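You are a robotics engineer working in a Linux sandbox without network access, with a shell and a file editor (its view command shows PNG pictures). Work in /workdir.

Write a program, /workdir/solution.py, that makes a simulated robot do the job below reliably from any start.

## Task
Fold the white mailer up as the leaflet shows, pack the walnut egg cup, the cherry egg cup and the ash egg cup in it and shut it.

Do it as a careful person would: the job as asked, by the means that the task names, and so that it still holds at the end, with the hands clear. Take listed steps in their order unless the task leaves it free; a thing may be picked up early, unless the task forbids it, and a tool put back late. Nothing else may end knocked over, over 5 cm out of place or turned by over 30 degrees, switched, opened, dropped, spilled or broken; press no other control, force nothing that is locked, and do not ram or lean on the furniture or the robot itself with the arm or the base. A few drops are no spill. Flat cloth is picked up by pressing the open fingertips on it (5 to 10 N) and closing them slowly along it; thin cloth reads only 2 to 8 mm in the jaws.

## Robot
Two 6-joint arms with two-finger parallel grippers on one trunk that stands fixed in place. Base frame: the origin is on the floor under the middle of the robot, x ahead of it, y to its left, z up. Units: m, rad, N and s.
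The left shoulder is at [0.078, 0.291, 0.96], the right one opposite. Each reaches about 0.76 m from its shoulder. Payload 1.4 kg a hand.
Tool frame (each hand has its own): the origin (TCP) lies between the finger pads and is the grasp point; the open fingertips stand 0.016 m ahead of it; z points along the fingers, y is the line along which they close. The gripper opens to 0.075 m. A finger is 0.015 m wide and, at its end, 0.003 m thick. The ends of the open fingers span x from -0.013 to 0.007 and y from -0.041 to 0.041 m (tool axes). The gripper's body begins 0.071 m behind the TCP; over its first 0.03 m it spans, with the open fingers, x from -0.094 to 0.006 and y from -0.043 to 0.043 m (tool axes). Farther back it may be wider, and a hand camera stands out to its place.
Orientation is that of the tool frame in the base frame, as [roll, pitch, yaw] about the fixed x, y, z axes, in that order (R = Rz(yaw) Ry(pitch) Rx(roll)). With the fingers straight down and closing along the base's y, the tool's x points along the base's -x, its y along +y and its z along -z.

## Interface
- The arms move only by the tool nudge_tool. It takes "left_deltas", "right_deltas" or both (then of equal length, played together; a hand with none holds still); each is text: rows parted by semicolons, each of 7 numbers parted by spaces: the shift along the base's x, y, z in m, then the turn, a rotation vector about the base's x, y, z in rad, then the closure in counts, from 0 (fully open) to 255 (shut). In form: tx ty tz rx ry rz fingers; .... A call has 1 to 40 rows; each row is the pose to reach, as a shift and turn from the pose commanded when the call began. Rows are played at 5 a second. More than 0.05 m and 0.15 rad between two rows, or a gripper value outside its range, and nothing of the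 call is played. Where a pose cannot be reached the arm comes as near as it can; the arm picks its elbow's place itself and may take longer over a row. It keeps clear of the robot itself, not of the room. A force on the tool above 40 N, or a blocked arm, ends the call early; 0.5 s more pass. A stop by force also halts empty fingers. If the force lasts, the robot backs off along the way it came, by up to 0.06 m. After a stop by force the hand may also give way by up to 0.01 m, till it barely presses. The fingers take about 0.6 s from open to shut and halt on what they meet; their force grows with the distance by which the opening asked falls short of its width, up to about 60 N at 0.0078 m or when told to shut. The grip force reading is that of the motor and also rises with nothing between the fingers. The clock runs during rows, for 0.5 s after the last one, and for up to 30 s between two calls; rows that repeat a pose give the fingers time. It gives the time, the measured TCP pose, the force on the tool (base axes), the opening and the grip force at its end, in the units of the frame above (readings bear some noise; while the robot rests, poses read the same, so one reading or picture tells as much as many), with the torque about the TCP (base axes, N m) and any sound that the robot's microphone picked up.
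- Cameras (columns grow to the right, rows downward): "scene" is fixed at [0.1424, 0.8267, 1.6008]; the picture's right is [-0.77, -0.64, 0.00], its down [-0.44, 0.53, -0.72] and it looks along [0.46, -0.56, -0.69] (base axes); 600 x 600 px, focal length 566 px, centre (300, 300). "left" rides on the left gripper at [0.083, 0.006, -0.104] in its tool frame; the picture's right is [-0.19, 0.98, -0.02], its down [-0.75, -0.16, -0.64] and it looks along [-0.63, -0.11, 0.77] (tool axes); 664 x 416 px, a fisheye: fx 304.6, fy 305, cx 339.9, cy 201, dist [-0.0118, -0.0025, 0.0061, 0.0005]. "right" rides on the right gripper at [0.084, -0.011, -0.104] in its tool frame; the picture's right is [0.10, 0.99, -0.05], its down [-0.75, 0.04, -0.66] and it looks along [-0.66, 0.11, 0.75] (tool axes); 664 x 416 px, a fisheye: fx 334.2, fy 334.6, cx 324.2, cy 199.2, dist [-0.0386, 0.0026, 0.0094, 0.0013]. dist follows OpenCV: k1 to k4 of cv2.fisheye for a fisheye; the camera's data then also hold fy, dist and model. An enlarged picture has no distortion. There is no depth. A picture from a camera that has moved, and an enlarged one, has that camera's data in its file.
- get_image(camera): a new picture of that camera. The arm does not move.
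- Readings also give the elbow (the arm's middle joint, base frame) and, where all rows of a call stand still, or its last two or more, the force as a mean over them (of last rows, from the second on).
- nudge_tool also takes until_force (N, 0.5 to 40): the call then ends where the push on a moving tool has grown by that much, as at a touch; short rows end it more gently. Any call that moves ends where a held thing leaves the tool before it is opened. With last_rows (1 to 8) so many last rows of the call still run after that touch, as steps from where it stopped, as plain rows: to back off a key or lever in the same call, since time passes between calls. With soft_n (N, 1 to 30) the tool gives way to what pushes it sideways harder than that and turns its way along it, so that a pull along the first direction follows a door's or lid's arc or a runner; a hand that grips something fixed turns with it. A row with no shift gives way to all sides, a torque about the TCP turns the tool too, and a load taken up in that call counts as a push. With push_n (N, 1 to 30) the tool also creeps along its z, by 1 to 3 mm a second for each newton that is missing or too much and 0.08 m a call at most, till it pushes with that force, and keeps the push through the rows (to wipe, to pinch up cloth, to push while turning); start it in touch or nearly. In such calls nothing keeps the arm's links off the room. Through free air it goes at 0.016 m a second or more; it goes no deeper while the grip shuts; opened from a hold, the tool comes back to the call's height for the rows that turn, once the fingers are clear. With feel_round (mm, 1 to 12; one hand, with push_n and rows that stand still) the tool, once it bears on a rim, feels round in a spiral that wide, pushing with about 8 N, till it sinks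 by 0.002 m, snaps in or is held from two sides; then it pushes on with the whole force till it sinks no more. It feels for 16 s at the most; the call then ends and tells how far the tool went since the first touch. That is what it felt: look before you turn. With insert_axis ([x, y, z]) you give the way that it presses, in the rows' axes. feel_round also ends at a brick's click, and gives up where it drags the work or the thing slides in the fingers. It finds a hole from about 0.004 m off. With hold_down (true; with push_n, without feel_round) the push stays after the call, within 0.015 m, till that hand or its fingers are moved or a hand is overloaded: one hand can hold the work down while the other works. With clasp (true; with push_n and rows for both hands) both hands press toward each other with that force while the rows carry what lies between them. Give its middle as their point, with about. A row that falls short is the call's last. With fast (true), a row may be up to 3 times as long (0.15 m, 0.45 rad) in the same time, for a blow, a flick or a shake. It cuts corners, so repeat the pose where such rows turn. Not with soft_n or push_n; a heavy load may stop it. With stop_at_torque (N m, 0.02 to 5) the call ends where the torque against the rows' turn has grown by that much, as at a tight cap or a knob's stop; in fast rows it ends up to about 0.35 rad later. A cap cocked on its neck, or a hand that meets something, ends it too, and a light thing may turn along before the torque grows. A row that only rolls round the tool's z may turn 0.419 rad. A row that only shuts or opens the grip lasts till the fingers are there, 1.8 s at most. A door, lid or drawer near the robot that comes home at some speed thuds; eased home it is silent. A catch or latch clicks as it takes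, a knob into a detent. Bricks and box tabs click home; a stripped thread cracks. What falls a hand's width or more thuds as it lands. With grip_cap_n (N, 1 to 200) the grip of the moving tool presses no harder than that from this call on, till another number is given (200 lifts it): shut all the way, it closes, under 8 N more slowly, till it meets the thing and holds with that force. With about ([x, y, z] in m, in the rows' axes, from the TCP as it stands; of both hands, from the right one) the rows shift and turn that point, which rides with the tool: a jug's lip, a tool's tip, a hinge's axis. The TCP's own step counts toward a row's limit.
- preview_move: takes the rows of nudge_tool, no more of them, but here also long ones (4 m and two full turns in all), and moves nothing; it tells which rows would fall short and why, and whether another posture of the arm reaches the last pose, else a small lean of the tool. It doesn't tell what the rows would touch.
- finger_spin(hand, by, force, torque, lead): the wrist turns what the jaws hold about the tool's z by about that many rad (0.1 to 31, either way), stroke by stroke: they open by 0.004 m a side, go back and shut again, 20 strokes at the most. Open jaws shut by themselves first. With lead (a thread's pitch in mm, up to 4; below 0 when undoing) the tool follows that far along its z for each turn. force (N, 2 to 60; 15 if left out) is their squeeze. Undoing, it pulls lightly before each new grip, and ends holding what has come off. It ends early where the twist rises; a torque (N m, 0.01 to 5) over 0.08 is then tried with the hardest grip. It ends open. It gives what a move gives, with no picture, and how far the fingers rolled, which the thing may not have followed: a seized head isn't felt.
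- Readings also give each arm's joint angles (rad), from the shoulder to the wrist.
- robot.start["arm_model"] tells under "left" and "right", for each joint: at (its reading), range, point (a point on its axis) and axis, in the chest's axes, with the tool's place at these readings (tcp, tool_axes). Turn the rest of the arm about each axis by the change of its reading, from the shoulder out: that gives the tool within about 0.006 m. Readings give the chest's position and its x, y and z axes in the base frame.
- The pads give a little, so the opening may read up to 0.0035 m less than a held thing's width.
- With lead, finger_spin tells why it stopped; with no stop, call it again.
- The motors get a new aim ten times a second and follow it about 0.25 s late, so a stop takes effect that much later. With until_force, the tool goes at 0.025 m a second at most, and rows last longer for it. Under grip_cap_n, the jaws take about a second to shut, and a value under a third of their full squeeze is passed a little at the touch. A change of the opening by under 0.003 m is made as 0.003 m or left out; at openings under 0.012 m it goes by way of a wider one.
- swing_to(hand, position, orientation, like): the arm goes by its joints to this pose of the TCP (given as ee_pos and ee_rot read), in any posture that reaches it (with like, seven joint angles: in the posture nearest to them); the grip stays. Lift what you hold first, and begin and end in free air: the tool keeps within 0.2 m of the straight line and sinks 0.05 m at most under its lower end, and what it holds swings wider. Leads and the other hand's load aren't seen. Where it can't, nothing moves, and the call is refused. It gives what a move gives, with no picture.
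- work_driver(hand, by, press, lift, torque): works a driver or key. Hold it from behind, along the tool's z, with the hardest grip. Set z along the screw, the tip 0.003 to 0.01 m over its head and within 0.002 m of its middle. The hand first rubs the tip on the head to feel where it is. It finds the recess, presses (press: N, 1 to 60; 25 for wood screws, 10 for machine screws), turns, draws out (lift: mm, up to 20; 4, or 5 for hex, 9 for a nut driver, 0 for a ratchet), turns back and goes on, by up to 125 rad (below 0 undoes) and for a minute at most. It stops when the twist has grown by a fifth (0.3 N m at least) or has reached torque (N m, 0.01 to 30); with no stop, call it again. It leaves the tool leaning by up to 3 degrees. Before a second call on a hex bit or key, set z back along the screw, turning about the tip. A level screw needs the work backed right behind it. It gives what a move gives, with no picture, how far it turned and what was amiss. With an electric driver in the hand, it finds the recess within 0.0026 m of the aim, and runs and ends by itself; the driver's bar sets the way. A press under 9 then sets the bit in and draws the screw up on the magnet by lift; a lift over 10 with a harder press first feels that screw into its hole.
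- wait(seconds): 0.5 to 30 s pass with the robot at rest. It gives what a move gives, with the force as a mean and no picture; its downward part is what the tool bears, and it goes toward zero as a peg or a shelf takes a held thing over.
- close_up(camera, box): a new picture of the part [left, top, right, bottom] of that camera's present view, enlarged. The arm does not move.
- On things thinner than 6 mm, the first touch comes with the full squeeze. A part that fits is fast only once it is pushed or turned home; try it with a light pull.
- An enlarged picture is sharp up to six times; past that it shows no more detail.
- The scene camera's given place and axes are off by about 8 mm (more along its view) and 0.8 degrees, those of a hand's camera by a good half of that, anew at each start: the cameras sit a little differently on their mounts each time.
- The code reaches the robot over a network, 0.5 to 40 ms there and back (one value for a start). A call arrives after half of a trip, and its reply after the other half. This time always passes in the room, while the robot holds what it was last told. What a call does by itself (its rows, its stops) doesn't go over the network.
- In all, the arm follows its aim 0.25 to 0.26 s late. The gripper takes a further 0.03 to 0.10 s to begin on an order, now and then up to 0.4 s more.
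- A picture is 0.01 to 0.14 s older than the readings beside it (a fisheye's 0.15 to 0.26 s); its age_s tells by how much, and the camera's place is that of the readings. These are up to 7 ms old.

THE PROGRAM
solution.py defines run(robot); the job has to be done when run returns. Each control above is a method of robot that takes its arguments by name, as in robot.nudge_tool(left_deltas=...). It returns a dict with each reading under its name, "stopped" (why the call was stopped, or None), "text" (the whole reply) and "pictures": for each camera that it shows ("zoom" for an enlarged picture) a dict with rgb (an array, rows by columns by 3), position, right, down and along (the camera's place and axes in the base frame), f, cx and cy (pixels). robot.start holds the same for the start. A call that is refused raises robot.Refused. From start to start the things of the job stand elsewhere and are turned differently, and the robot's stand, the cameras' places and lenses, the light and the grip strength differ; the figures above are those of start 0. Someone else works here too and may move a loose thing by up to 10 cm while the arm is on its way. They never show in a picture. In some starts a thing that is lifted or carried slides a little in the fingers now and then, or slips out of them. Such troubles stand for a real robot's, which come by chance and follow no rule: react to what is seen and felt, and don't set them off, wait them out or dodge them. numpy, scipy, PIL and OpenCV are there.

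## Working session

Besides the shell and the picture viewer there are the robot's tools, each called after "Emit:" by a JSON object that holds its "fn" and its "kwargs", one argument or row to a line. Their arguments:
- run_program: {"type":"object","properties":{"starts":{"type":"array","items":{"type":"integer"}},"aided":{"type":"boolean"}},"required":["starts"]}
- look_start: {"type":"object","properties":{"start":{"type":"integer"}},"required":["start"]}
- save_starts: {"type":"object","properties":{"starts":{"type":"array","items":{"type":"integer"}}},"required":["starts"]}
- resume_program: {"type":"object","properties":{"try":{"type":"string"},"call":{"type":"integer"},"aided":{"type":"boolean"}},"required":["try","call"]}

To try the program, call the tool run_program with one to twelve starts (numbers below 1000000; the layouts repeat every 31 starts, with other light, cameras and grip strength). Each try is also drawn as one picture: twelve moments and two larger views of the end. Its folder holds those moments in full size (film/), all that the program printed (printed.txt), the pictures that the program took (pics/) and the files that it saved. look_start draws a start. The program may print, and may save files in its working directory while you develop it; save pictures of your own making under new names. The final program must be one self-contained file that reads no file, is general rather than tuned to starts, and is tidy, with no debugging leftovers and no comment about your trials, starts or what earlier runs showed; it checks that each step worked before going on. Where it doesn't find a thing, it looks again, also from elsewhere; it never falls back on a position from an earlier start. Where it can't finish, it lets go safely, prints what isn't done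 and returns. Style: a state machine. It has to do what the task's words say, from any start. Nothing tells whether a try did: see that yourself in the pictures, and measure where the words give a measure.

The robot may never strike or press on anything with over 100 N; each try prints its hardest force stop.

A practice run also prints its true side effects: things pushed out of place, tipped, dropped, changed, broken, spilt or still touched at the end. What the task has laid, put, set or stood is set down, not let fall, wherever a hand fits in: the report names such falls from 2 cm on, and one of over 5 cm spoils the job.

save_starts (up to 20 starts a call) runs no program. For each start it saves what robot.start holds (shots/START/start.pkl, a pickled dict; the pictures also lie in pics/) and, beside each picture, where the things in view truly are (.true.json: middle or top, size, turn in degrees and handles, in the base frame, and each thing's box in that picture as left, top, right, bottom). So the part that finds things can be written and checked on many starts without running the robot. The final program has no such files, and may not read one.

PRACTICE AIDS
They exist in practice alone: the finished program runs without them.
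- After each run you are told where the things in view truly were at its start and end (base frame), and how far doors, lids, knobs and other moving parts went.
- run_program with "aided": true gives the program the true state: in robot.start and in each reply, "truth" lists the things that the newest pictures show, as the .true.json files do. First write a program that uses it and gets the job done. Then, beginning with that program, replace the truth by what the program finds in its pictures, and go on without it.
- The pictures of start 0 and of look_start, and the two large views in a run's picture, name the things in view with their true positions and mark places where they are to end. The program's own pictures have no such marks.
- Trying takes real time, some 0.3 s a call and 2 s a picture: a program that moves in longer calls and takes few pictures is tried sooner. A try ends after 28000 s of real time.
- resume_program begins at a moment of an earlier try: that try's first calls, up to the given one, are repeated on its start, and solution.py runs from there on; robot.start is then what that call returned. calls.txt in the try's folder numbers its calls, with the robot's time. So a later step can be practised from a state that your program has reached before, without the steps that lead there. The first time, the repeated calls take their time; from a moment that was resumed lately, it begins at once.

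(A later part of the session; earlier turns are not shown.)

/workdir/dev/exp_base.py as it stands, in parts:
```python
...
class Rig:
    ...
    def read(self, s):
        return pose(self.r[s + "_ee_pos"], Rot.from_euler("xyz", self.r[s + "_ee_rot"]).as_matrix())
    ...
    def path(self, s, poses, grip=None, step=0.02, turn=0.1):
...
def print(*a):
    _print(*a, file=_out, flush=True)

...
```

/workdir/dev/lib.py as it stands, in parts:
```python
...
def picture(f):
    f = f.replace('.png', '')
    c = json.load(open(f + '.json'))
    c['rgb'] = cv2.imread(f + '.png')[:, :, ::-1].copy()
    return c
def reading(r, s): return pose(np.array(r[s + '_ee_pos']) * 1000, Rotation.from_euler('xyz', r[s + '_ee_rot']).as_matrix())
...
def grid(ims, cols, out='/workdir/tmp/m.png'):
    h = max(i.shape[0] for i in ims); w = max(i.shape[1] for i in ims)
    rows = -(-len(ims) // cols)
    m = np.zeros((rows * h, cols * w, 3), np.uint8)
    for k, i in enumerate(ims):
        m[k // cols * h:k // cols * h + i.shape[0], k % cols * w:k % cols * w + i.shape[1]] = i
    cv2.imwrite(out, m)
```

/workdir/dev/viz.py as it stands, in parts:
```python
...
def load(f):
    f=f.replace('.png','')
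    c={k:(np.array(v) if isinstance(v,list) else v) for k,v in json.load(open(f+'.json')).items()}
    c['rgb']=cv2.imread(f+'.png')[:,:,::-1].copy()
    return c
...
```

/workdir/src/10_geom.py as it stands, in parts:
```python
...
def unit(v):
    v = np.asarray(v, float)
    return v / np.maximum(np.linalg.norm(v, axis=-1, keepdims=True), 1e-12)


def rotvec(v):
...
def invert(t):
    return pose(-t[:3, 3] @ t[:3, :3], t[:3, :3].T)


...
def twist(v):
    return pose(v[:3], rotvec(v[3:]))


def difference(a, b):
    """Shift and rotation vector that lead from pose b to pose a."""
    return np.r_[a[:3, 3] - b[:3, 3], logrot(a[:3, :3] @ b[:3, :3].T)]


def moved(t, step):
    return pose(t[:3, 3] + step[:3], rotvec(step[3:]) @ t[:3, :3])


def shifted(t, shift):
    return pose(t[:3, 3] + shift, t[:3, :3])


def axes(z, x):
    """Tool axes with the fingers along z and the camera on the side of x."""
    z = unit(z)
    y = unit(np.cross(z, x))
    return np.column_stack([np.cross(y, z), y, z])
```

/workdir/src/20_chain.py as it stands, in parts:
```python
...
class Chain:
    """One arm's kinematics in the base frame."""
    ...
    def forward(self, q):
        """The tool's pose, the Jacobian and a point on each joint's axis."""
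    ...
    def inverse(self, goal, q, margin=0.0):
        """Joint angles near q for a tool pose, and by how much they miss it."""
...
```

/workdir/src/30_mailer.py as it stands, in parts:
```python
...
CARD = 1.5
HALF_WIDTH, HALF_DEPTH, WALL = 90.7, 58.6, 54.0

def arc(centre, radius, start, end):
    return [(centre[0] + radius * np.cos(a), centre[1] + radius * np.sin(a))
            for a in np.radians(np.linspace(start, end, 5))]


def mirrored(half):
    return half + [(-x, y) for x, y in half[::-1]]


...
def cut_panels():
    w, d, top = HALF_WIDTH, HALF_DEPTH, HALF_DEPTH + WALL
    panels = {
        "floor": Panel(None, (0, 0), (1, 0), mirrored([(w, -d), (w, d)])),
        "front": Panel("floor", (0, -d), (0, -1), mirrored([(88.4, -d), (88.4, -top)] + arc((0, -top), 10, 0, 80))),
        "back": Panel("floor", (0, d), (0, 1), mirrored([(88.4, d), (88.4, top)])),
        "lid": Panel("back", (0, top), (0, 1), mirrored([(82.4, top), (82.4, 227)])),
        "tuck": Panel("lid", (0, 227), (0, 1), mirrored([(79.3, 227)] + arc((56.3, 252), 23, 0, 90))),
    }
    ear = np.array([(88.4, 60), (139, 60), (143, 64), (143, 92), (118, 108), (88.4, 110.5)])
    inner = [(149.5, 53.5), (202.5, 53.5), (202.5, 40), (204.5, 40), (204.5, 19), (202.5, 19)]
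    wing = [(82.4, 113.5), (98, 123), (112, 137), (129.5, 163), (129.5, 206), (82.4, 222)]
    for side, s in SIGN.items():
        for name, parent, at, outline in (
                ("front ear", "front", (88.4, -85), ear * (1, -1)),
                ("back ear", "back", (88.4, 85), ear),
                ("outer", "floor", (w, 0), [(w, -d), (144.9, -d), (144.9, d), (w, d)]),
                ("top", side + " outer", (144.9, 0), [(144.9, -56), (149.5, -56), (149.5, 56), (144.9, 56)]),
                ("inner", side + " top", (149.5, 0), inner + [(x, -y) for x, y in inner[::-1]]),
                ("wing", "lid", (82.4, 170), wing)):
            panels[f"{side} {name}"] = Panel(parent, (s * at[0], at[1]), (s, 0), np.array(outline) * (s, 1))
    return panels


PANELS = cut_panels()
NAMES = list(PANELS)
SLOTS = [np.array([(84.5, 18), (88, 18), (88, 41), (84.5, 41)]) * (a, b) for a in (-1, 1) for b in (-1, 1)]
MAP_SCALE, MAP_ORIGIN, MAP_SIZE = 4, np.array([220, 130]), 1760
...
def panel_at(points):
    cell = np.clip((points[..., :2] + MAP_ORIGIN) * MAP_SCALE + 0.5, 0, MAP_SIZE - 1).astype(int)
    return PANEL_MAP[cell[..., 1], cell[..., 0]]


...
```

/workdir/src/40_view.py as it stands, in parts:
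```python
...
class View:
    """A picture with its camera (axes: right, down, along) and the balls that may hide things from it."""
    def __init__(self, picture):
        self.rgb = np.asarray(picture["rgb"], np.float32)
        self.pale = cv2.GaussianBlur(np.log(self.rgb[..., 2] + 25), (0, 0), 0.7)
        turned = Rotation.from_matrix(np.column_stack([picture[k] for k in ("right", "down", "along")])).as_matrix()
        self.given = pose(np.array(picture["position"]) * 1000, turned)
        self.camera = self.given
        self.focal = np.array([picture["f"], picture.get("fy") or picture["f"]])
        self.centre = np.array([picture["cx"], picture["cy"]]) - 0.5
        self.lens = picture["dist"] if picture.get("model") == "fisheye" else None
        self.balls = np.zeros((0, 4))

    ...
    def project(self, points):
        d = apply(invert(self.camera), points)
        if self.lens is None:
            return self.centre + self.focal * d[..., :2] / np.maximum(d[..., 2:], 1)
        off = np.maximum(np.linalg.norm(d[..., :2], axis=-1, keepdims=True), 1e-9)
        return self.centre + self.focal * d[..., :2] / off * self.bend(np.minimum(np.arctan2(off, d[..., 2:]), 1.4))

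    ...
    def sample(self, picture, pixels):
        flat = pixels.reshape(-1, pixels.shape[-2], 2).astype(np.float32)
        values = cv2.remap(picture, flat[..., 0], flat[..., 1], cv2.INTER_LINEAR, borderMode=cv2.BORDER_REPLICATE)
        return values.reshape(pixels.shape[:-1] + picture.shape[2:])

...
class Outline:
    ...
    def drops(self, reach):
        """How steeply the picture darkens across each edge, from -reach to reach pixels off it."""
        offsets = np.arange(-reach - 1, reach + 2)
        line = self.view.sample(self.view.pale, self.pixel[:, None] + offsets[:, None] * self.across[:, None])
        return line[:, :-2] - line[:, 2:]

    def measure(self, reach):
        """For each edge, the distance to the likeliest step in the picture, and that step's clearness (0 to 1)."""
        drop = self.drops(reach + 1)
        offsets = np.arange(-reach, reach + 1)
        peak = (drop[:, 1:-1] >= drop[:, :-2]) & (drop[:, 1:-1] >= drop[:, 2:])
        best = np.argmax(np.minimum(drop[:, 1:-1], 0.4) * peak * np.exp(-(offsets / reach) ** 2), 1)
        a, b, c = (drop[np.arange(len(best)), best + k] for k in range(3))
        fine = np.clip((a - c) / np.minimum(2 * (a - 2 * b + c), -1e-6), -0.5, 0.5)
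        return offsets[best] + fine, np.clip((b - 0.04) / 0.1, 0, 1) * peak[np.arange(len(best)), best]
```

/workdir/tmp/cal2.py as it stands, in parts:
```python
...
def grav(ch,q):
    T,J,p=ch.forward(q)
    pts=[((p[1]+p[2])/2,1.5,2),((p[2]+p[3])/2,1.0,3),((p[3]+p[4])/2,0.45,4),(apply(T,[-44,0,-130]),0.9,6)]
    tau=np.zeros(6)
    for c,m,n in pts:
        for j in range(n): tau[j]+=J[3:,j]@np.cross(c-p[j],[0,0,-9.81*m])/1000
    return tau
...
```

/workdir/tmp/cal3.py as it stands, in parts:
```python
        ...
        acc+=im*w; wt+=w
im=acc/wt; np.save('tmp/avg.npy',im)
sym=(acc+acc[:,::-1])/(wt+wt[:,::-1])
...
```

View /workdir/tmp/m.png

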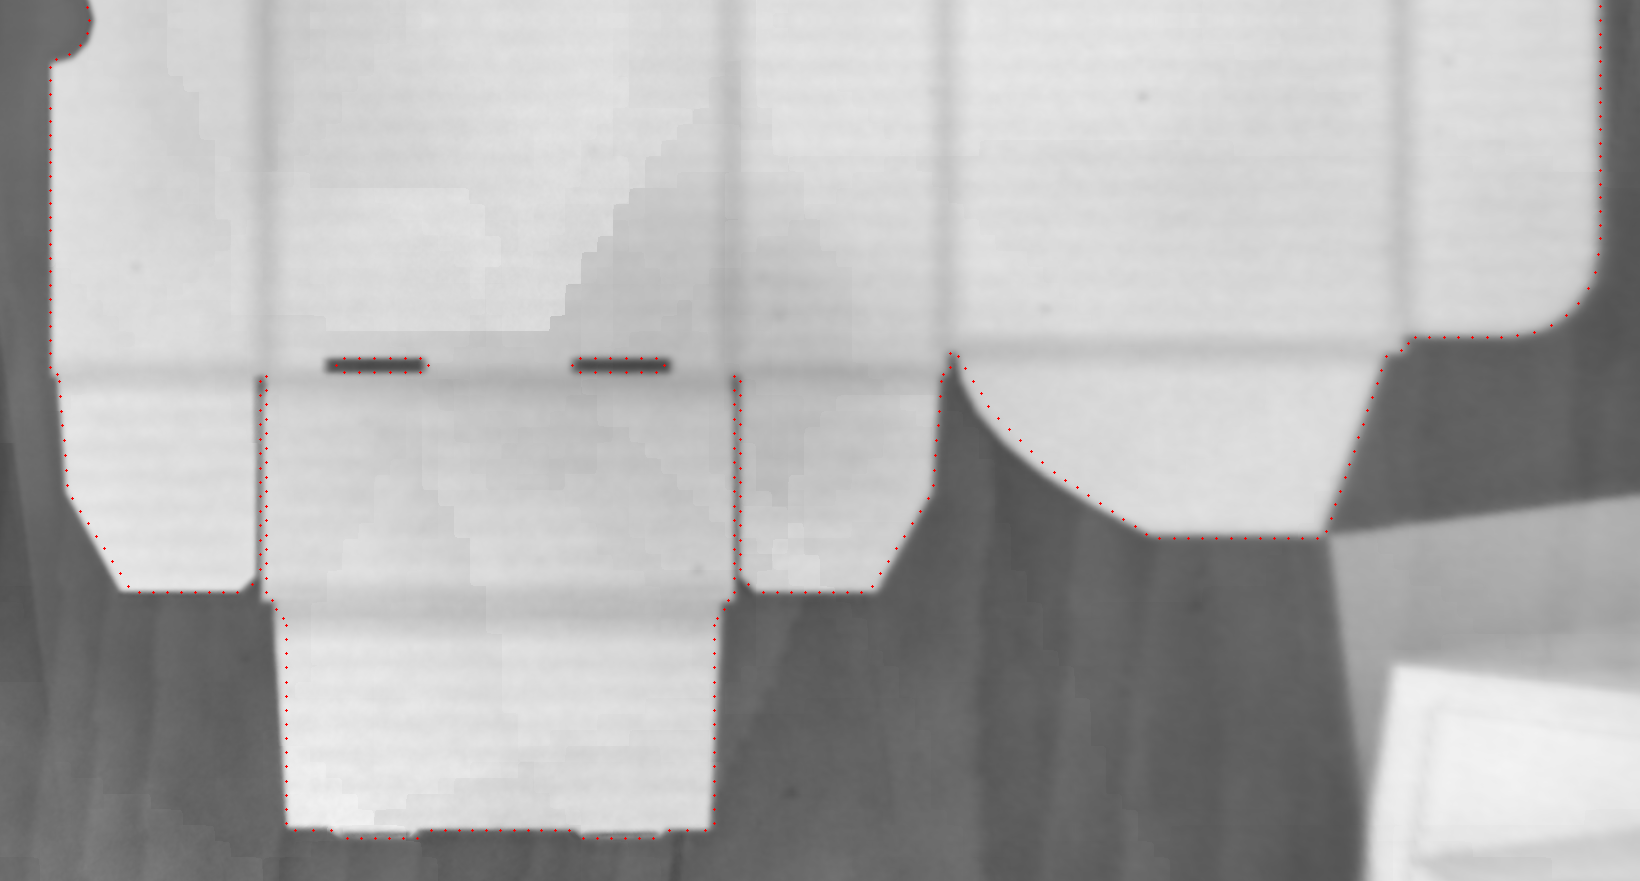

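```bash
cd /workdir && python3 - <<'E'
import re
p='src/40_view.py'; s=open(p).read()
s=s.replace("cv2.GaussianBlur(np.log(self.rgb[..., 2] + 25), (0, 0), 0.7)","cv2.GaussianBlur(0.7 * self.rgb[..., 2] + 0.3 * self.rgb[..., 1], (0, 0), 0.6)")
s=s.replace('''        offsets = np.arange(-reach - 1, reach + 2)
        line = self.view.sample(self.view.pale, self.pixel[:, None] + offsets[:, None] * self.across[:, None])
        return line[:, :-2] - line[:, 2:]
''','''        offsets = np.arange(-reach - 4, reach + 2)
        line = self.view.sample(self.view.pale, self.pixel[:, None] + offsets[:, None] * self.across[:, None])
        return (line[:, 3:-2] - line[:, 5:]) / (ndimage.maximum_filter1d(line, 9, axis=1)[:, 4:-1] + 25)
''')
s=s.replace("np.minimum(drop[:, 1:-1], 0.4)","np.minimum(drop[:, 1:-1], 0.25)").replace("np.clip((b - 0.04) / 0.1, 0, 1)","np.clip((b - 0.03) / 0.06, 0, 1)")
open(p,'w').write(s)
p='src/30_mailer.py'; s=open(p).read()
s=s.replace("inner = [(149.5, 53.5), (202.5, 53.5), (202.5, 40), (204.5, 40), (204.5, 19), (202.5, 19)]","inner = [(149.5, 56.3), (202.3, 53.3), (202.3, 41), (204.5, 39), (204.5, 21), (202.3, 19)]")
s=s.replace("wing = [(82.4, 113.5), (98, 123), (112, 137), (129.5, 163), (129.5, 206), (82.4, 222)]","wing = [(82.4, 113.5), (92, 117.5), (103, 125), (110, 132), (119, 146), (129.3, 163), (129.3, 206.5), (82.4, 222)]")
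open(p,'w').write(s)
E
python3 tmp/cal1.py | awk 'NR%12==0' | cut -c1-150; python3 tmp/cal3.py; cat > tmp/cal4.py <<'E'
import sys; sys.path.insert(0,'dev')
from lib import *
im=np.load('tmp/avg.npy'); im=(im+im[:,::-1])/2
def val(P): return ndimage.map_coordinates(im,[(P[...,1]+125)*4,(P[...,0]+215)*4],order=1)
t=np.arange(-4,4.01,.1)
for name,poly,num in [(n,PANELS[n].outline,NAMES.index(n)) for n in NAMES if 'left' not in n]+[('slot',SLOTS[2],0),('slot',SLOTS[3],0)]:
    for a,b in zip(poly,np.roll(poly,-1,0)):
        if max(a[0],b[0])<0 or np.linalg.norm(b-a)<3: continue
        out=unit([b[1]-a[1],a[0]-b[0]]); out*=-1 if panel_at((a+b)/2+.7*out)==num else 1
        cut=panel_at((a+b)/2+.7*out)<0
        if not cut and panel_at((a+b)/2+.7*out)>num: continue
        o=[]
        for lo,hi in((.15,.4),(.6,.85)):
            P=a+np.linspace(lo,hi,9)[:,None,None]*(b-a)+t[:,None]*out
            l=ndimage.gaussian_filter1d(val(P).mean(0),4)
            o.append(t[np.argmin(np.gradient(l))] if cut else t[np.argmin(ndimage.gaussian_filter1d(l,8))])
        print(name[-9:],a.round(1),b.round(1),'cut' if cut else 'crease',np.round(o,1))
E
python3 tmp/cal4.py
```

```text
0 l /030_left dp [-7.5  2.7  3.1] dr [ 1.3 -4.5 -0.7] | tool [ 6.8  1.5 -5. ] [-0.2 -3.2  3.5] 0.96 271 0.52 0.3
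0 r 064_right dp [ 0.1 17.8 -5. ] dr [-1.8  1.6 -2.7] | tool [-15.5  -2.6   9.8] [-1.8  2.4  2.1] 0.11 377 0.44 0.3
0 r 093_right dp [ 17.9 -19.1 -27.8] dr [-5.3  2.9  1.3] | tool [-31.8 -11.4  17.8] [ 5.7 -1.9 -1.4] 0.96 297 0.53 0.4
7 l /011_left dp [-1.5 -1.5 -9. ] dr [ 2.5 -0.5 -1.7] | tool [-1.   3.3  8.5] [-2.8 -0.1  1.1] 0.92 276 0.49 0.2
7 l /041_left dp [-0.3 -0.8 -4.8] dr [ 2.3  1.4 -1. ] | tool [ 1.  -1.6  4.5] [-0.   2.4  1.5] 0.93 327 0.53 0.5
7 r 074_right dp [  4.4  -3.5 -11.5] dr [-1.6 -0.6  0.6] | tool [-0.8 -9.6  8.5] [ 1.6  0.3 -0.9] 0.93 293 0.43 0.1
7 r 102_right dp [  5.4  -7.3 -14.9] dr [-2.3 -0.5  0.5] | tool [-10.1  -9.2  10.9] [ 1.1 -1.4 -1.6] 0.89 291 0.53 0.2
front [  88.4 -112.6] [  10.  -112.6] cut [-0.1  0. ]
front [  10.  -112.6] [   9.4 -109.2] cut [-0.8 -0.7]
front [   9.4 -109.2] [   7.7 -106.2] cut [-0.8 -0.9]
front [   7.7 -106.2] [   5.  -103.9] cut [-0.7 -0.9]
front [   5.  -103.9] [   1.7 -102.8] cut [-0.9 -0.7]
front [   1.7 -102.8] [  -1.7 -102.8] cut [-0.9 -0.9]
front [-88.4 -58.6] [ 88.4 -58.6] crease [0.2 0.2]
back [-88.4  58.6] [88.4 58.6] crease [0.6 0.6]
lid [-82.4 112.6] [ 82.4 112.6] crease [1.1 1.1]
tuck [ 79.3 227. ] [ 79.3 252. ] cut [-0.3 -0.4]
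tuck [ 79.3 252. ] [ 77.5 260.8] cut [-0.2  0.1]
tuck [ 77.5 260.8] [ 72.6 268.3] cut [0.2 0.2]
tuck [ 72.6 268.3] [ 65.1 273.2] cut [0.3 0.1]
tuck [ 65.1 273.2] [ 56.3 275. ] cut [0.2 0. ]
tuck [ 56.3 275. ] [-56.3 275. ] cut [0.1 0.1]
tuck [-79.3 227. ] [ 79.3 227. ] crease [1.5 1.5]
front ear [ 88.4 -60. ] [139. -60.] cut [-0.9 -0.9]
front ear [139. -60.] [143. -64.] cut [-0.5 -0.5]
front ear [143. -64.] [143. -92.] cut [0. 0.]
front ear [143. -92.] [ 118. -108.] cut [2.  1.2]
front ear [ 118. -108.] [  88.4 -110.5] cut [0.7 0.7]
front ear [  88.4 -110.5] [ 88.4 -60. ] crease [0. 0.]
 back ear [88.4 60. ] [139.  60.] cut [-0.7 -0.7]
 back ear [139.  60.] [143.  64.] cut [-0.4 -0.3]
 back ear [143.  64.] [143.  92.] cut [-0.1  0. ]
 back ear [143.  92.] [118. 108.] cut [1.9 0.9]
 back ear [118. 108.] [ 88.4 110.5] cut [0.4 0.2]
 back ear [ 88.4 110.5] [88.4 60. ] crease [0.  0.4]
ght outer [ 90.7 -58.6] [144.9 -58.6] cut [0.6 0.6]
ght outer [144.9  58.6] [90.7 58.6] cut [0.4 0.2]
ght outer [90.7 58.6] [ 90.7 -58.6] crease [4. 4.]
right top [144.9 -56. ] [149.5 -56. ] cut [0.3 0.3]
right top [149.5  56. ] [144.9  56. ] cut [-0.1  0. ]
right top [144.9  56. ] [144.9 -56. ] crease [-4. -4.]
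ght inner [149.5  56.3] [202.3  53.3] cut [-0.2  0. ]
ght inner [202.3  53.3] [202.3  41. ] cut [0.1 0.1]
ght inner [204.5  39. ] [204.5  21. ] cut [-1.6 -1.6]
ght inner [202.3  19. ] [202.3 -19. ] cut [0. 0.]
ght inner [204.5 -21. ] [204.5 -39. ] cut [-1.8 -1.8]
ght inner [202.3 -41. ] [202.3 -53.3] cut [-0.1 -0.1]
ght inner [202.3 -53.3] [149.5 -56.3] cut [0. 0.]
ght inner [149.5 -56.3] [149.5  56.3] crease [1.4 1.6]
ight wing [ 82.4 113.5] [ 92.  117.5] cut [-0.2  0.7]
ight wing [ 92.  117.5] [103. 125.] cut [1.1 1. ]
ight wing [103. 125.] [110. 132.] cut [0.8 0.4]
ight wing [110. 132.] [119. 146.] cut [0.6 0.6]
ight wing [119. 146.] [129.3 163. ] cut [ 0.3 -0.2]
ight wing [129.3 163. ] [129.3 206.5] cut [-0.7 -0.7]
ight wing [129.3 206.5] [ 82.4 222. ] cut [-0.5 -0.1]
ight wing [ 82.4 222. ] [ 82.4 113.5] crease [ 0.1 -0.1]
slot [ 84.5 -18. ] [ 88. -18.] cut [0.8 0.7]
slot [ 88. -18.] [ 88. -41.] cut [-0.1 -0.1]
slot [ 88. -41.] [ 84.5 -41. ] cut [-2.4 -2.4]
slot [ 84.5 -41. ] [ 84.5 -18. ] cut [0.  0.1]
slot [84.5 18. ] [88. 18.] cut [0.5 0.4]
slot [88. 18.] [88. 41.] cut [ 0.  -0.1]
slot [88. 41.] [84.5 41. ] cut [-2.1 -2.1]
slot [84.5 41. ] [84.5 18. ] cut [0.1 0. ]
```

```bash
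cd /workdir && python3 - <<'E'
p='src/30_mailer.py'; s=open(p).read()
s=s.replace("90.7, 58.6, 54.0","90.7, 58.6, 53.5")
s=s.replace("mirrored([(88.4, -d), (88.4, -top)] + arc((0, -top), 10, 0, 80))","mirrored([(88.4, -d), (88.4, -112.6)] + notch)")
s=s.replace("    panels = {\n","    notch = arc((0, -112.6), 10.8, 0, 80)\n    panels = {\n")
s=s.replace("227","225.8").replace("[(79.3, 225.8)] + arc((56.3, 252), 23, 0, 90)","[(79, 225.8)] + arc((57, 253), 22, 0, 90)")
s=s.replace("[(88.4, 60), (139, 60), (143, 64), (143, 92), (118, 108), (88.4, 110.5)]","[(88.4, 60.7), (139, 60.7), (143, 64.7), (143, 94.8), (118, 108.6), (88.4, 111)]")
s=s.replace("inner = [(149.5, 56.3), (202.3, 53.3), (202.3, 41), (204.5, 39), (204.5, 21), (202.3, 19)]","inner = [(149.5, 56.2), (202.3, 53.3), (202.3, -53.3), (149.5, -56.2)]").replace("inner + [(x, -y) for x, y in inner[::-1]]","inner")
s=s.replace("[(82.4, 113.5), (92, 117.5), (103, 125), (110, 132), (119, 146), (129.3, 163), (129.3, 206.5), (82.4, 222)]","[(82.4, 114), (92.5, 116.5), (103.6, 124.2), (110.4, 131.7), (128.6, 162.3), (128.6, 206), (82.4, 222)]")
s=s.replace("[(84.5, 18), (88, 18), (88, 41), (84.5, 41)]","[(84.5, 18.5), (88, 18.5), (88, 43.2), (84.5, 43.2)]")
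s=s.replace("[(w, -d), (144.9, -d), (144.9, d), (w, d)]","[(w, -59), (144.9, -59), (144.9, 59), (w, 59)]")
open(p,'w').write(s)
E
python3 tmp/cal1.py | awk 'NR%12==0' | cut -c1-150
cat > tmp/cal5.py <<'E'
import sys; sys.path.insert(0,'dev')
from lib import *
data=pickle.load(open('tmp/cal.pkl','rb'))
for (run,s),rows in list(data.items()):
    log=pickle.load(open(f'runs/{run}/log.pkl','rb')); ch=Chain(log[0][1],s)
    for r in rows:
        i=[i for i,l in enumerate(log) if l[0]=='nudge' and np.allclose(np.array(l[1][s+'_joint angles'])[ch.JOINTS],r['q'])][0]
        c=log[i][2][s].copy(); c[:3,3]*=1000
        r['lag']=np.degrees(ch.inverse(c,r['q'])[0]-r['q'])
        r['q']=ch.inverse(r['T'],r['q'])[0]
    rows=[r for r in rows if r['fr']>0.7]
    qm=np.mean([r['q'] for r in rows],0)
    def res(p,pr=True):
        out=[]
        for r in rows:
            Tm=r['cam']@invert(r['mount']@twist(np.r_[p[:3],np.radians(p[3:6])]))
            out.append(np.degrees(ch.inverse(Tm,r['q'],-1)[0]-r['q']))
        out=np.array(out)
        return np.r_[(out-out.mean(0)).ravel()*3,p[:3]/5,p[3:6]/.5] if pr else out
    p=least_squares(res,np.zeros(6),diff_step=None,jac=lambda p:np.array([(res(p+d)-res(p-d))/.6 for d in np.eye(6)*.3]).T,max_nfev=8).x
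    e=res(p,False); print(run,s,p,'mean',e.mean(0),'sd',e.std(0))
    if run[-1]=='0' and s=='right':
        for r,x in sorted(zip(rows,e),key=lambda a:a[0]['q'][0]): print(r['q'],(x-e.mean(0)).round(1),r['lag'].round(1))
    print('  corr lag',np.array([np.corrcoef(e[:,j],[r['lag'][j] for r in rows])[0,1] for j in range(6)]),'corr q',np.array([np.corrcoef(e[:,j],[r['q'][j] for r in rows])[0,1] for j in range(6)]))
E
python3 tmp/cal5.py
```

```text
0 l /030_left dp [-7.3  2.7  3. ] dr [ 1.3 -4.5 -0.6] | tool [ 6.6  1.5 -4.8] [-0.2 -3.3  3.4] 1.00 285 0.30 0.3
0 r 064_right dp [-3.2 11.3  4.3] dr [-12.5  -0.7   0.5] | tool [-12.1  -2.6  -1.6] [-4.3 10.3 -5.7] 0.16 352 0.64 0.3
0 r 093_right dp [ 18.5 -19.2 -27.5] dr [-5.2  3.   1.2] | tool [-32.2 -10.9  17.8] [ 5.7 -1.8 -1.2] 1.00 306 0.30 0.4
7 l /011_left dp [-1.3 -1.6 -9. ] dr [ 2.6 -0.4 -1.7] | tool [-1.2  3.1  8.6] [-2.9 -0.1  1.1] 1.00 289 0.25 0.2
7 l /041_left dp [-0.1 -0.9 -4.8] dr [ 2.3  1.4 -1. ] | tool [ 0.9 -1.6  4.6] [0.  2.4 1.5] 0.97 329 0.31 0.5
7 r 074_right dp [  5.   -3.5 -11.5] dr [-1.6 -0.5  0.7] | tool [-1.4 -9.8  8.4] [ 1.5  0.4 -1. ] 0.98 304 0.24 0.1
7 r 102_right dp [  5.5  -7.4 -15.2] dr [-2.2 -0.6  0.5] | tool [-10.3  -9.3  11.1] [ 1.  -1.4 -1.6] 0.97 298 0.29 0.2
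014_start0 left [ -2.8    1.57 -12.01  -0.78  -0.47  -0.4 ] mean [ 1.12 -1.92  3.63 -5.2   1.68 -0.05] sd [0.56 0.5  1.1  0.81 0.37 0.52]
  corr lag [ 0.19 -0.25 -0.2  -0.08  0.19  0.09] corr q [ 0.3  -0.01 -0.63 -0.51  0.02 -0.65]
014_start0 right [ 1.92  2.55  0.42  0.72  0.25 -0.82] mean [-1.7   5.59 -7.91  8.04 -0.47 -2.39] sd [0.77 1.09 2.35 1.31 0.64 0.72]
[0.5  0.93 1.35 0.53 0.98 1.29] [ 0.1  0.5 -1.4  1.2  1.   0.1] [-0.1 -0.6  0.5 -0.3 -0.2  0.4]
[ 0.56  0.56  1.72  0.15  1.41 -1.62] [ 0.5 -0.7  2.  -0.4 -0.9  0.3] [ 0.  -0.4  1.8 -2.3 -0.1  0.2]
[0.57 0.9  1.27 0.63 1.01 0.3 ] [ 0.3  0.6 -1.8  1.1  0.2  0.4] [-0.2 -0.7  0.8 -0.8 -0.2  0.5]
[ 0.58  1.18  0.5   1.4   1.2  -0.48] [ 1.8  3.3 -7.2  3.7 -0.5  1.6] [-0.1 -0.7  1.8 -1.1  0.2 -0.3]
[0.7  0.96 1.19 0.64 1.5  1.58] [-0.5  0.  -0.4  0.1  1.  -0.5] [ 0.1  1.4 -1.7  0.9 -0.  -0.2]
[ 0.74  0.78  1.23  0.86  1.57 -0.34] [-0.   0.2  0.1 -0.8 -0.5 -0.1] [ 0.3 -0.7  2.1 -2.   0.9 -0.1]
[ 0.74  1.03  0.7   0.94  1.82 -1.64] [ 0.9  0.   0.3  0.3 -0.8  1.2] [ 0.1  0.3 -0.4  0.4 -0.2 -0.2]
[0.77 0.99 0.71 0.95 1.31 1.15] [ 0.4  0.9 -1.6  0.7  0.5  0.5] [ 0.4  0.4  0.7 -0.6  0.3  0. ]
[ 0.77  0.79  1.33  0.8   1.35 -0.5 ] [-0.  -0.2  0.5 -0.2 -0.2 -0.1] [-0.2  0.2 -0.1  0.1 -0.2  0.3]
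[0.8  0.91 1.11 0.42 1.48 1.82] [-0.7 -0.2  0.7 -0.4  0.2 -0.5] [ 0.3  0.3  0.8 -0.7  0.   0.2]
[ 0.87  1.    1.19  0.42  1.77 -1.03] [-0.4 -0.2  0.3 -0.1 -1.2 -0.3] [ 0.4  0.5  1.4 -2.4  0.8  0.3]
[0.87 0.85 1.22 0.28 1.65 1.83] [-0.8 -0.8  2.  -1.4 -0.1 -0.6] [ 0.4  0.6  0.4 -0.5  0.4  0.5]
[0.9  0.98 1.07 0.51 1.4  1.33] [-0.8 -0.1  0.2 -0.1  0.3 -0.6] [ 0.2  0.7 -1.   0.8  0.6  0.3]
[0.9  1.39 0.31 0.82 1.63 1.26] [ 1.1 -2.1  3.9 -2.6  0.1  0.7] [ 0.1  0.4 -0.9  0.5  0.1 -0. ]
[0.95 1.01 1.14 0.53 1.63 1.89] [-1.  -1.1  2.2 -1.2  0.7 -1.1] [ 0.1  0.7 -0.9  0.5  0.5  0.1]
[0.96 1.21 0.84 0.41 1.66 1.81] [-0.8 -0.1 -0.  -0.   0.2 -0.7] [ 0.3  0.4 -0.1  0.1  0.5  0.3]
  corr lag [-0.44 -0.46 -0.39 -0.17 -0.21 -0.52] corr q [-0.57  0.04  0.21  0.52 -0.42 -0.56]
014_start7 left [-0.71 -3.48  4.65  0.03 -0.36 -0.28] mean [ 0.88  0.69 -1.24  1.59  2.75 -0.77] sd [0.3  0.31 0.44 0.33 0.27 0.34]
  corr lag [-0.56 -0.2  -0.04 -0.5   0.31 -0.13] corr q [-0.87  0.37  0.88  0.23  0.24  0.3 ]
014_start7 right [-1.14 -0.44  1.34  0.19 -0.17  0.03] mean [-0.35  1.32 -0.5   0.34  0.94 -1.55] sd [0.23 0.56 0.91 0.6  0.27 0.32]
  corr lag [-0.08 -0.32 -0.42 -0.01 -0.02 -0.16] corr q [-0.78  0.29  0.08  0.11 -0.51 -0.35]
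```

```bash
cd /workdir && cat > tmp/cal6.py <<'E'
import sys; sys.path.insert(0,'dev')
from lib import *
exec(open('tmp/cal2.py').read().split('for (run,s)')[0].split('\n',2)[2])
def links(ch,q):
    r=np.eye(3); out=[r]
    for i in range(6): r=r@rotvec(ch.axes[i]*(q[i]-ch.at[i])); out.append(r)
    return out
W=np.array([1,1,1,200,200,200])
sets=[]
for (run,s),rows in list(data.items()):
    log=pickle.load(open(f'runs/{run}/log.pkl','rb')); ch=Chain(log[0][1],s)
    rows=[r for r in rows if r['fr']>0.7]
    F={}; y=[]
    for r in rows:
        i=[i for i,l in enumerate(log) if l[0]=='nudge' and np.allclose(np.array(l[1][s+'_joint angles'])[ch.JOINTS],r['q'])][0]
        c=log[i][2][s].copy(); c[:3,3]*=1000
        lag=np.degrees(ch.inverse(c,r['q'])[0]-r['q'])
        q=ch.inverse(r['T'],r['q'])[0]; T,J,p=ch.forward(q); g=grav(ch,q); L=links(ch,q); P=T[:3,3]
        y.append(r['x']*W); f={}
        def tw(R,o): return np.block([[R*3,np.cross(R.T,P-o).T*.02],[np.zeros((3,3)),R*.02]])
        f['off']=J*.05; f['cam']=tw(T[:3,:3],(T@r['mount'])[:3,3])*[2,2,2,.5,.5,.5]
        f['truth']=tw(np.eye(3),r['frame'][:3,3])*[.15,.15,.15,0,0,.3]
        for j in range(7):
            t=tw(L[j],p[min(j,5)]); f[f'linkT{j}']=t[:,:3]*3; f[f'linkR{j}']=t[:,3:]*2
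        for j in range(6):
            f[f'grav{j}']=J[:,[j]]*g[j]*.03; f[f'scale{j}']=J[:,[j]]*(q[j]-ch.at[j])*.05; f[f'lag{j}']=J[:,[j]]*np.tanh(lag[j]*3)*.02
            f[f'harm{j}']=J[:,[j]]*[np.sin(q[j]),np.cos(q[j])]*.05
        for k in f: F.setdefault(k,[]).append(f[k]*W[:,None])
    y=np.concatenate(y); F={k:np.vstack(v) for k,v in F.items()}
    def fit(keys):
        A=np.hstack([F[k] for k in keys]); x=np.linalg.solve(A.T@A+np.eye(A.shape[1]),A.T@y); return (y-A@x),x
    keys=['off','cam','truth']; print(run,s,fit(keys)[0].std().round(2))
    for it in range(5):
        sc=sorted((fit(keys+[k])[0].std()*(1+.01*F[k].shape[1]),k) for k in F if k not in keys)
        keys.append(sc[0][1]); e,x=fit(keys); print('   ',[(k,round(float(v),2)) for v,k in sc[:4]],x[-F[sc[0][1]].shape[1]:],e.reshape(-1,6).std(0))
E
python3 tmp/cal6.py
```

```text
014_start0 left 1.85
    [('linkT1', 1.47), ('linkT3', 1.51), ('harm2', 1.53), ('scale2', 1.56)] [-1.42  0.54  0.15] [1.74 2.37 1.23 0.89 0.68 0.84]
    [('linkR2', 1.37), ('harm1', 1.38), ('harm2', 1.4), ('linkR3', 1.4)] [-0.18  0.1  -0.3 ] [1.59 2.12 1.21 0.98 0.63 0.77]
    [('harm1', 1.26), ('linkT0', 1.27), ('scale2', 1.29), ('harm2', 1.29)] [-0.45 -0.84] [1.64 2.09 0.73 0.77 0.59 0.79]
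    [('linkT0', 1.18), ('lag4', 1.24), ('scale0', 1.24), ('harm0', 1.24)] [-0.99 -0.37  0.04] [1.48 1.84 0.68 0.81 0.6  0.87]
    [('scale0', 1.12), ('harm0', 1.13), ('lag4', 1.15), ('linkR5', 1.15)] [-0.25] [1.46 1.81 0.69 0.78 0.58 0.72]
014_start0 right 2.62
    [('linkR2', 2.06), ('linkR3', 2.35), ('scale0', 2.55), ('linkT4', 2.58)] [-1.03 -0.26 -0.76] [3.24 2.65 1.23 0.73 1.08 1.78]
    [('scale0', 1.51), ('harm0', 1.52), ('lag0', 1.85), ('linkT4', 1.88)] [-1.13] [2.43 1.33 1.26 0.54 1.05 1.62]
    [('grav2', 1.4), ('linkR3', 1.45), ('linkR4', 1.47), ('linkT1', 1.47)] [0.44] [2.43 1.18 0.91 0.62 0.73 1.59]
    [('harm5', 1.37), ('lag0', 1.38), ('linkR3', 1.38), ('scale1', 1.39)] [ 0.03 -0.19] [2.31 1.19 0.89 0.69 0.74 1.49]
    [('scale5', 1.31), ('linkR3', 1.33), ('scale1', 1.34), ('lag0', 1.34)] [-0.35] [2.28 1.15 0.89 0.59 0.87 1.3 ]
014_start7 left 1.06
    [('linkT0', 0.81), ('linkR0', 0.91), ('scale0', 0.92), ('harm0', 0.93)] [ 0.83 -0.28  0.09] [0.63 0.88 0.73 1.07 0.54 0.63]
    [('linkR0', 0.61), ('lag0', 0.72), ('scale0', 0.74), ('harm0', 0.75)] [-0.01 -0.45 -0.15] [0.59 0.77 0.49 0.61 0.49 0.54]
    [('lag0', 0.51), ('scale0', 0.55), ('harm0', 0.55), ('linkT1', 0.56)] [-0.21] [0.56 0.47 0.44 0.61 0.49 0.39]
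    [('grav3', 0.47), ('harm3', 0.48), ('linkT3', 0.48), ('grav4', 0.48)] [0.21] [0.53 0.45 0.42 0.59 0.4  0.38]
    [('scale4', 0.42), ('grav4', 0.42), ('harm4', 0.42), ('scale2', 0.43)] [-0.18] [0.52 0.46 0.31 0.42 0.4  0.32]
014_start7 right 1.61
    [('harm2', 1.34), ('harm1', 1.45), ('scale1', 1.47), ('scale2', 1.51)] [-0.61 -0.04] [1.1  1.45 2.09 1.12 0.86 0.77]
    [('scale2', 1.18), ('linkR0', 1.22), ('harm1', 1.29), ('scale0', 1.29)] [-1.94] [1.02 1.21 1.82 1.04 0.79 0.77]
    [('linkR0', 1.11), ('grav3', 1.15), ('scale0', 1.16), ('harm3', 1.16)] [-0.01 -0.37 -0.05] [1.02 1.14 1.59 0.99 0.82 0.6 ]
    [('scale0', 1.06), ('harm0', 1.07), ('scale3', 1.08), ('grav3', 1.08)] [-0.18] [0.9  1.06 1.59 0.99 0.8  0.72]
    [('scale4', 1.05), ('grav4', 1.05), ('scale5', 1.05), ('lag1', 1.06)] [-0.16] [0.94 1.02 1.59 0.97 0.78 0.67]
```

```bash
cd /workdir
cat > tmp/tips.py <<'E'
import sys; sys.path.insert(0,'dev')
from lib import *
data=pickle.load(open('tmp/cal.pkl','rb'))
ims=[]
for (run,s),rows in data.items():
    for k in (0,1):
        rr=rows[k::3]; v=View(picture(rr[0]['f'])); v.camera=rr[0]['mount']
        a=np.array([View(picture(r['f'])).rgb for r in rr]); im=np.percentile(a,75,axis=0).astype(np.float32)
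        for sg in ((-1,1) if k==0 else (0,)):
            p=v.project(np.array([6.5,sg*rr[0]['gap']/2,16]))
            A=np.array([[5,0,150-5*p[0]],[0,5,100-5*p[1]]])
            o=cv2.warpAffine(255*(im[:,:,::-1]/255)**.6,A,(300,260),flags=cv2.INTER_CUBIC).clip(0,255).astype(np.uint8)
            cv2.circle(o,(150,100),2,(0,0,255),-1); ims.append(o)
    print([round(r['gap'],1) for r in rows[:9]])
grid(ims,6)
E
python3 tmp/tips.py
```

```text
[75.1, 0.0, 37.0, 75.1, 0.0, 37.0, 75.1, 0.0, 37.0]
[75.1, 0.0, 37.0, 75.1, 0.0, 37.0, 75.1, 0.0, 37.0]
[75.0, 0.0, 37.0, 75.0, 0.0, 37.0, 75.0, 0.0, 37.0]
[75.0, 0.0, 37.0, 75.0, 0.0, 37.0, 75.0, 0.0, 37.0]
```

View /workdir/tmp/m.png

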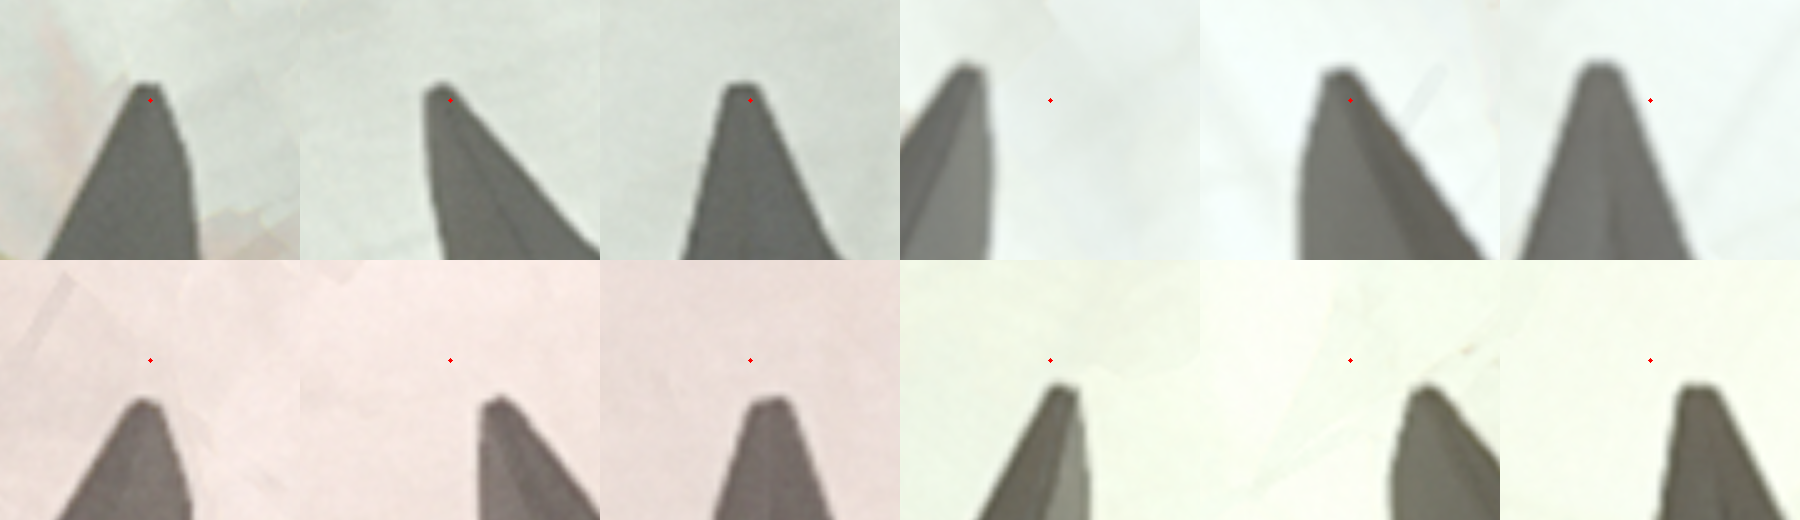

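```bash
cd /workdir && cat > tmp/tips2.py <<'E'
import sys; sys.path.insert(0,'dev')
from lib import *
data=pickle.load(open('tmp/cal.pkl','rb'))
def wedge(sh):
    x0,t0,t1,x1,g=sh
    return np.array([(6,g,16),(6,t0,16),(x0,g,16),(6,g,-4),(6,t1,-4),(x1,g,-4)])
def outside(poly,px):
    h=poly[cv2.convexHull(poly.astype(np.float32),returnPoints=False)[:,0]]
    n=unit((np.roll(h,-1,0)-h)[:,::-1]*(1,-1))
    return ((px[:,None]-h)*n).sum(-1).max(1)
obs=[]
for ci,((run,s),rows) in enumerate(data.items()):
    for k in range(3):
        rr=rows[k::3]; v=View(picture(rr[0]['f'])); v.camera=rr[0]['mount']; gap=rr[0]['gap']
        im=np.percentile(np.array([View(picture(r['f'])).pale for r in rr]),75,axis=0)
        for sg in ((-1,1) if k!=1 else (0,)):
            p=np.round(v.project(np.array([6,sg*gap/2,16]))).astype(int)
            w=im[p[1]-35:p[1]+45,p[0]-35:p[0]+35]; dark=w<(w.min()+np.median(w))/2
            y,x=np.argwhere(dark)[0]+[p[1]-35,p[0]-35]
            yy,xx=np.mgrid[y-5:y+16,x-20:x+21]; val=im[yy,xx].ravel()
            lo,hi=np.percentile(val,[4,60]); obs.append((ci,v,sg,gap,np.c_[xx.ravel(),yy.ravel()].astype(float),(val-lo)/(hi-lo),np.array([x,y])))
def res1(sh,c,o):
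    ci,v,sg,gap,px,val,_=o
    d=np.min([outside(v.project((wedge(sh)+[0,gap/2,0])*[1,s,1]-c[:3]),px) for s in ((sg,))],0) if sg else outside(v.project(np.vstack([wedge(sh),wedge(sh)*[1,-1,1]])-c[:3]),px)
    return .5+.5*np.tanh(d/c[3])-val
c0=[np.r_[least_squares(lambda c:np.concatenate([o[1].project(np.array([6,o[2]*(o[3]/2+.8),16])-c)-o[6] for o in obs if o[0]==ci]),np.zeros(3)).x,1.2] for ci in range(4)]
r=least_squares(lambda p:np.concatenate([res1(p[:5],p[5+4*o[0]:9+4*o[0]],o) for o in obs]),np.r_[-6,1.6,5.6,-23,0,np.ravel(c0)])
print(r.x[:5],r.fun.std()); print(r.x[5:].reshape(4,4)); print(np.array(c0))
for ci in range(4):
    print(least_squares(lambda c:np.concatenate([res1(r.x[:5],c,o) for o in obs if o[0]==ci and o[3]>70]),c0[ci]).x)
E
python3 tmp/tips2.py
```

```text
[-3012.18     1.76     5.51  -410.16    -0.28] 0.07708466034844033
[[ 0.03  0.81 -4.07  1.12]
 [-7.9   4.79  6.46  1.47]
 [-1.32 -1.71  7.73  1.19]
 [-4.16 -3.24  9.55  1.26]]
[[ 0.07  1.13 -3.99  1.2 ]
 [-7.82  5.14  6.33  1.2 ]
 [-2.31 -1.44  9.54  1.2 ]
 [-4.11 -2.44  9.89  1.2 ]]
[ 0.34  0.84 -4.65  0.98]
[-7.58  4.74  5.91  1.4 ]
[-1.02 -1.69  7.18  1.07]
[-3.9  -3.36  9.07  1.22]
```

```bash
cd /workdir && cat > tmp/cal7.py <<'E'
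import sys; sys.path.insert(0,'dev')
from lib import *
from scipy.optimize import minimize
from scipy.linalg import block_diag
exec(open('tmp/cal2.py').read().split('for (run,s)')[0].split('\n',2)[2])
def links(ch,q):
    r=np.eye(3); out=[r]
    for i in range(6): r=r@rotvec(ch.axes[i]*(q[i]-ch.at[i])); out.append(r)
    return out
W=np.array([1,1,1,200,200,200]); cams=[[0.03,.81,-4.07],[-7.9,4.79,6.46],[-1.32,-1.71,7.73],[-4.16,-3.24,9.55]]
sets=[]
for ci,((run,s),rows) in enumerate(data.items()):
    log=pickle.load(open(f'runs/{run}/log.pkl','rb')); ch=Chain(log[0][1],s)
    rows=[r for r in rows if r['fr']>0.8]
    F={}; y=[]; Q=[];Js=[]
    for r in rows:
        i=[i for i,l in enumerate(log) if l[0]=='nudge' and np.allclose(np.array(l[1][s+'_joint angles'])[ch.JOINTS],r['q'])][0]
        c=log[i][2][s].copy(); c[:3,3]*=1000
        lag=np.degrees(ch.inverse(c,r['q'])[0]-r['q'])
        q=ch.inverse(r['T'],r['q'])[0]; T,J,p=ch.forward(q); g=grav(ch,q); L=links(ch,q); P=T[:3,3]
        y.append(difference(r['cam']@invert(shifted(r['mount'],cams[ci])),T)*W); f={}; Q.append(q); Js.append(J*W[:,None])
        def tw(R,o): return np.block([[R,np.cross(R.T,P-o).T*.01],[np.zeros((3,3)),R*.01]])
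        f['off']=J*.01; f['truth']=tw(np.eye(3),r['frame'][:3,3])*[.4,.4,.4,0,0,.5]
        f['linkT']=np.hstack([tw(L[j],p[min(j,5)])[:,:3] for j in range(1,6)]); f['linkR']=np.hstack([tw(L[j],p[min(j,5)])[:,3:] for j in range(1,6)])
        f['baseT']=tw(L[0],p[0])[:,:3]; f['baseR']=tw(L[0],p[0])[:,3:]; f['toolT']=tw(L[6],P)[:,:3]; f['toolR']=tw(L[6],P)[:,3:]
        f['grav']=J*g*.01; f['scale']=J*(q-ch.at)*.01; f['lag']=J*np.tanh(lag*3)*.01*[1,0,0,0,0,0]; f['lagw']=J*np.tanh(lag*3)*.01*[0,1,1,1,1,1]; f['gsign']=J*np.tanh(g*10)*.01
        for k in (1,2,3,5): f[f'h{k}']=np.hstack([J*np.sin(k*q),J*np.cos(k*q)])*.01
        for k in f: F.setdefault(k,[]).append(f[k]*W[:,None])
    y=np.concatenate(y); K={k:np.vstack(v)@np.vstack(v).T for k,v in F.items()}; n=len(Q); Q=np.array(Q); Jv=np.vstack(Js)
    D=(((Q[:,None]-Q)*[1,1,1,1,1,.3])**2).sum(-1)
    K['rbf']=Jv@Jv.T*1e-4*np.kron(np.exp(-D/2/.6**2),np.ones((6,6)))
    K['nq']=Jv@Jv.T*1e-4*np.kron(np.eye(n),np.ones((6,6))); K['nT']=np.diag(np.tile([1,1,1,0,0,0.],n)); K['nR']=np.diag(np.tile([0,0,0,1,1,1.],n))
    sets.append((y,K))
keys=list(sets[0][1])
def nll(p):
    v=0; gr=np.zeros(len(p))
    for y,K in sets:
        C=sum(K[k]*np.exp(2*a) for k,a in zip(keys,p))+np.eye(len(y))*.01; Ci=np.linalg.inv(C); al=Ci@y
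        v+=y@al/2+np.linalg.slogdet(C)[1]/2; M=Ci-np.outer(al,al)
        gr+=[(M*K[k]).sum()*np.exp(2*a) for k,a in zip(keys,p)]
    return v,gr
r=minimize(nll,np.zeros(len(keys)),jac=True,method='L-BFGS-B',bounds=[(-6,4)]*len(keys)); print(r.fun,{k:round(float(np.exp(a)),2) for k,a in zip(keys,r.x)})
for y,K in sets:
    Ci=np.linalg.inv(sum(K[k]*np.exp(2*a) for k,a in zip(keys,r.x))+np.eye(len(y))*.01); al=Ci@y
    e=np.array([np.linalg.solve(Ci[i:i+6,i:i+6],al[i:i+6]) for i in range(0,len(y),6)]); print(np.sqrt((e**2).mean(0)))
E
python3 tmp/cal7.py
```

```text
342.76344476699853 {'off': 4.37, 'truth': 2.13, 'linkT': 1.11, 'linkR': 0.48, 'baseT': 5.47, 'baseR': 1.09, 'toolT': 1.83, 'toolR': 0.55, 'grav': 0.07, 'scale': 0.0, 'lag': 0.37, 'lagw': 0.0, 'gsign': 0.37, 'h1': 0.0, 'h2': 0.04, 'h3': 0.0, 'h5': 0.0, 'rbf': 0.3, 'nq': 0.18, 'nT': 0.54, 'nR': 0.16}
[1.78 2.9  1.28 0.84 0.84 0.81]
[3.95 2.43 0.91 0.57 0.4  0.57]
[0.58 0.68 0.44 0.46 0.48 0.4 ]
[1.13 1.39 2.21 1.35 1.07 0.62]
```

```bash
cd /workdir && cat > tmp/lag.py <<'E'
import sys; sys.path.insert(0,'dev')
from lib import *
exec(open('tmp/cal2.py').read().split('for (run,s)')[0].split('\n',2)[2])
for run in ('014_start0','014_start7'):
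  log=pickle.load(open(f'runs/{run}/log.pkl','rb'))
  for s in SIDES:
    ch=Chain(log[0][1],s); prev=None; A=[];y=[]
    for k,r,c in log:
        if k!='nudge': continue
        c=c[s].copy(); c[:3,3]*=1000
        if prev is not None and not np.allclose(c,prev) and 'reach' not in r['text']:
            q=np.array(r[s+'_joint angles'])[ch.JOINTS]; qc=ch.inverse(c,q)[0]
            up=prev.copy(); up[2,3]=max(up[2,3],845)
            d=difference(up,c); d*=min(1,25/np.linalg.norm(d*[1,1,1,200,200,200]))
            dq=qc-ch.inverse(moved(c,d),qc)[0]; J=ch.forward(q)[1]*np.array([1,1,1,200,200,200])[:,None]
            y.append(difference(c,reading(r,s))*[1,1,1,200,200,200]); A.append(np.hstack([J*np.tanh(dq/.01),J*grav(ch,q)*[0,1,1,1,1,0]])*.001)
        prev=c
    A=np.vstack(A); y=np.array(y); x=np.linalg.solve(A.T@A+np.eye(12)*.01,A.T@y.ravel())
    print(run,s,'mean',y.mean(0),'rms',np.sqrt((y**2).mean(0)),'->',(y-(A@x).reshape(-1,6)).std(0),x.round(1))
E
python3 tmp/lag.py
```

```text
014_start0 left mean [ 0.28 -0.75  2.64  0.47 -0.62 -0.88] rms [1.02 1.21 3.4  1.1  1.18 1.38] -> [0.65 0.76 1.37 0.64 0.96 0.83] [  2.2   5.8   3.9   0.9   4.4   4.6   0.   -0.6  -0.   -4.2 -12.9   0. ]
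014_start0 right mean [-1.08  0.4  -3.55 -0.   -0.39 -0.02] rms [1.7  1.14 5.11 1.53 1.56 1.08] -> [1.49 0.97 2.71 1.09 1.09 0.64] [  2.9   6.3   2.5   0.6   4.3   4.6   0.    0.2   1.3 -13.8   1.2   0. ]
014_start7 left mean [ 0.48  0.29  0.2   0.11 -0.24 -0.28] rms [1.02 1.21 1.64 1.04 1.02 1.17] -> [0.72 0.55 0.69 0.59 0.71 0.5 ] [ 2.8  5.9  4.7  4.1  4.3  4.9  0.   0.1 -0.4 -0.1 -5.1  0. ]
014_start7 right mean [-1.08  0.55 -3.27 -0.83 -0.47  0.27] rms [1.6  1.32 3.98 1.86 1.28 1.35] -> [1.11 0.67 1.46 1.14 0.88 0.91] [  2.2   7.1   5.9   5.2   5.7   5.1   0.    0.3   0.9 -13.2   0.5   0. ]
```

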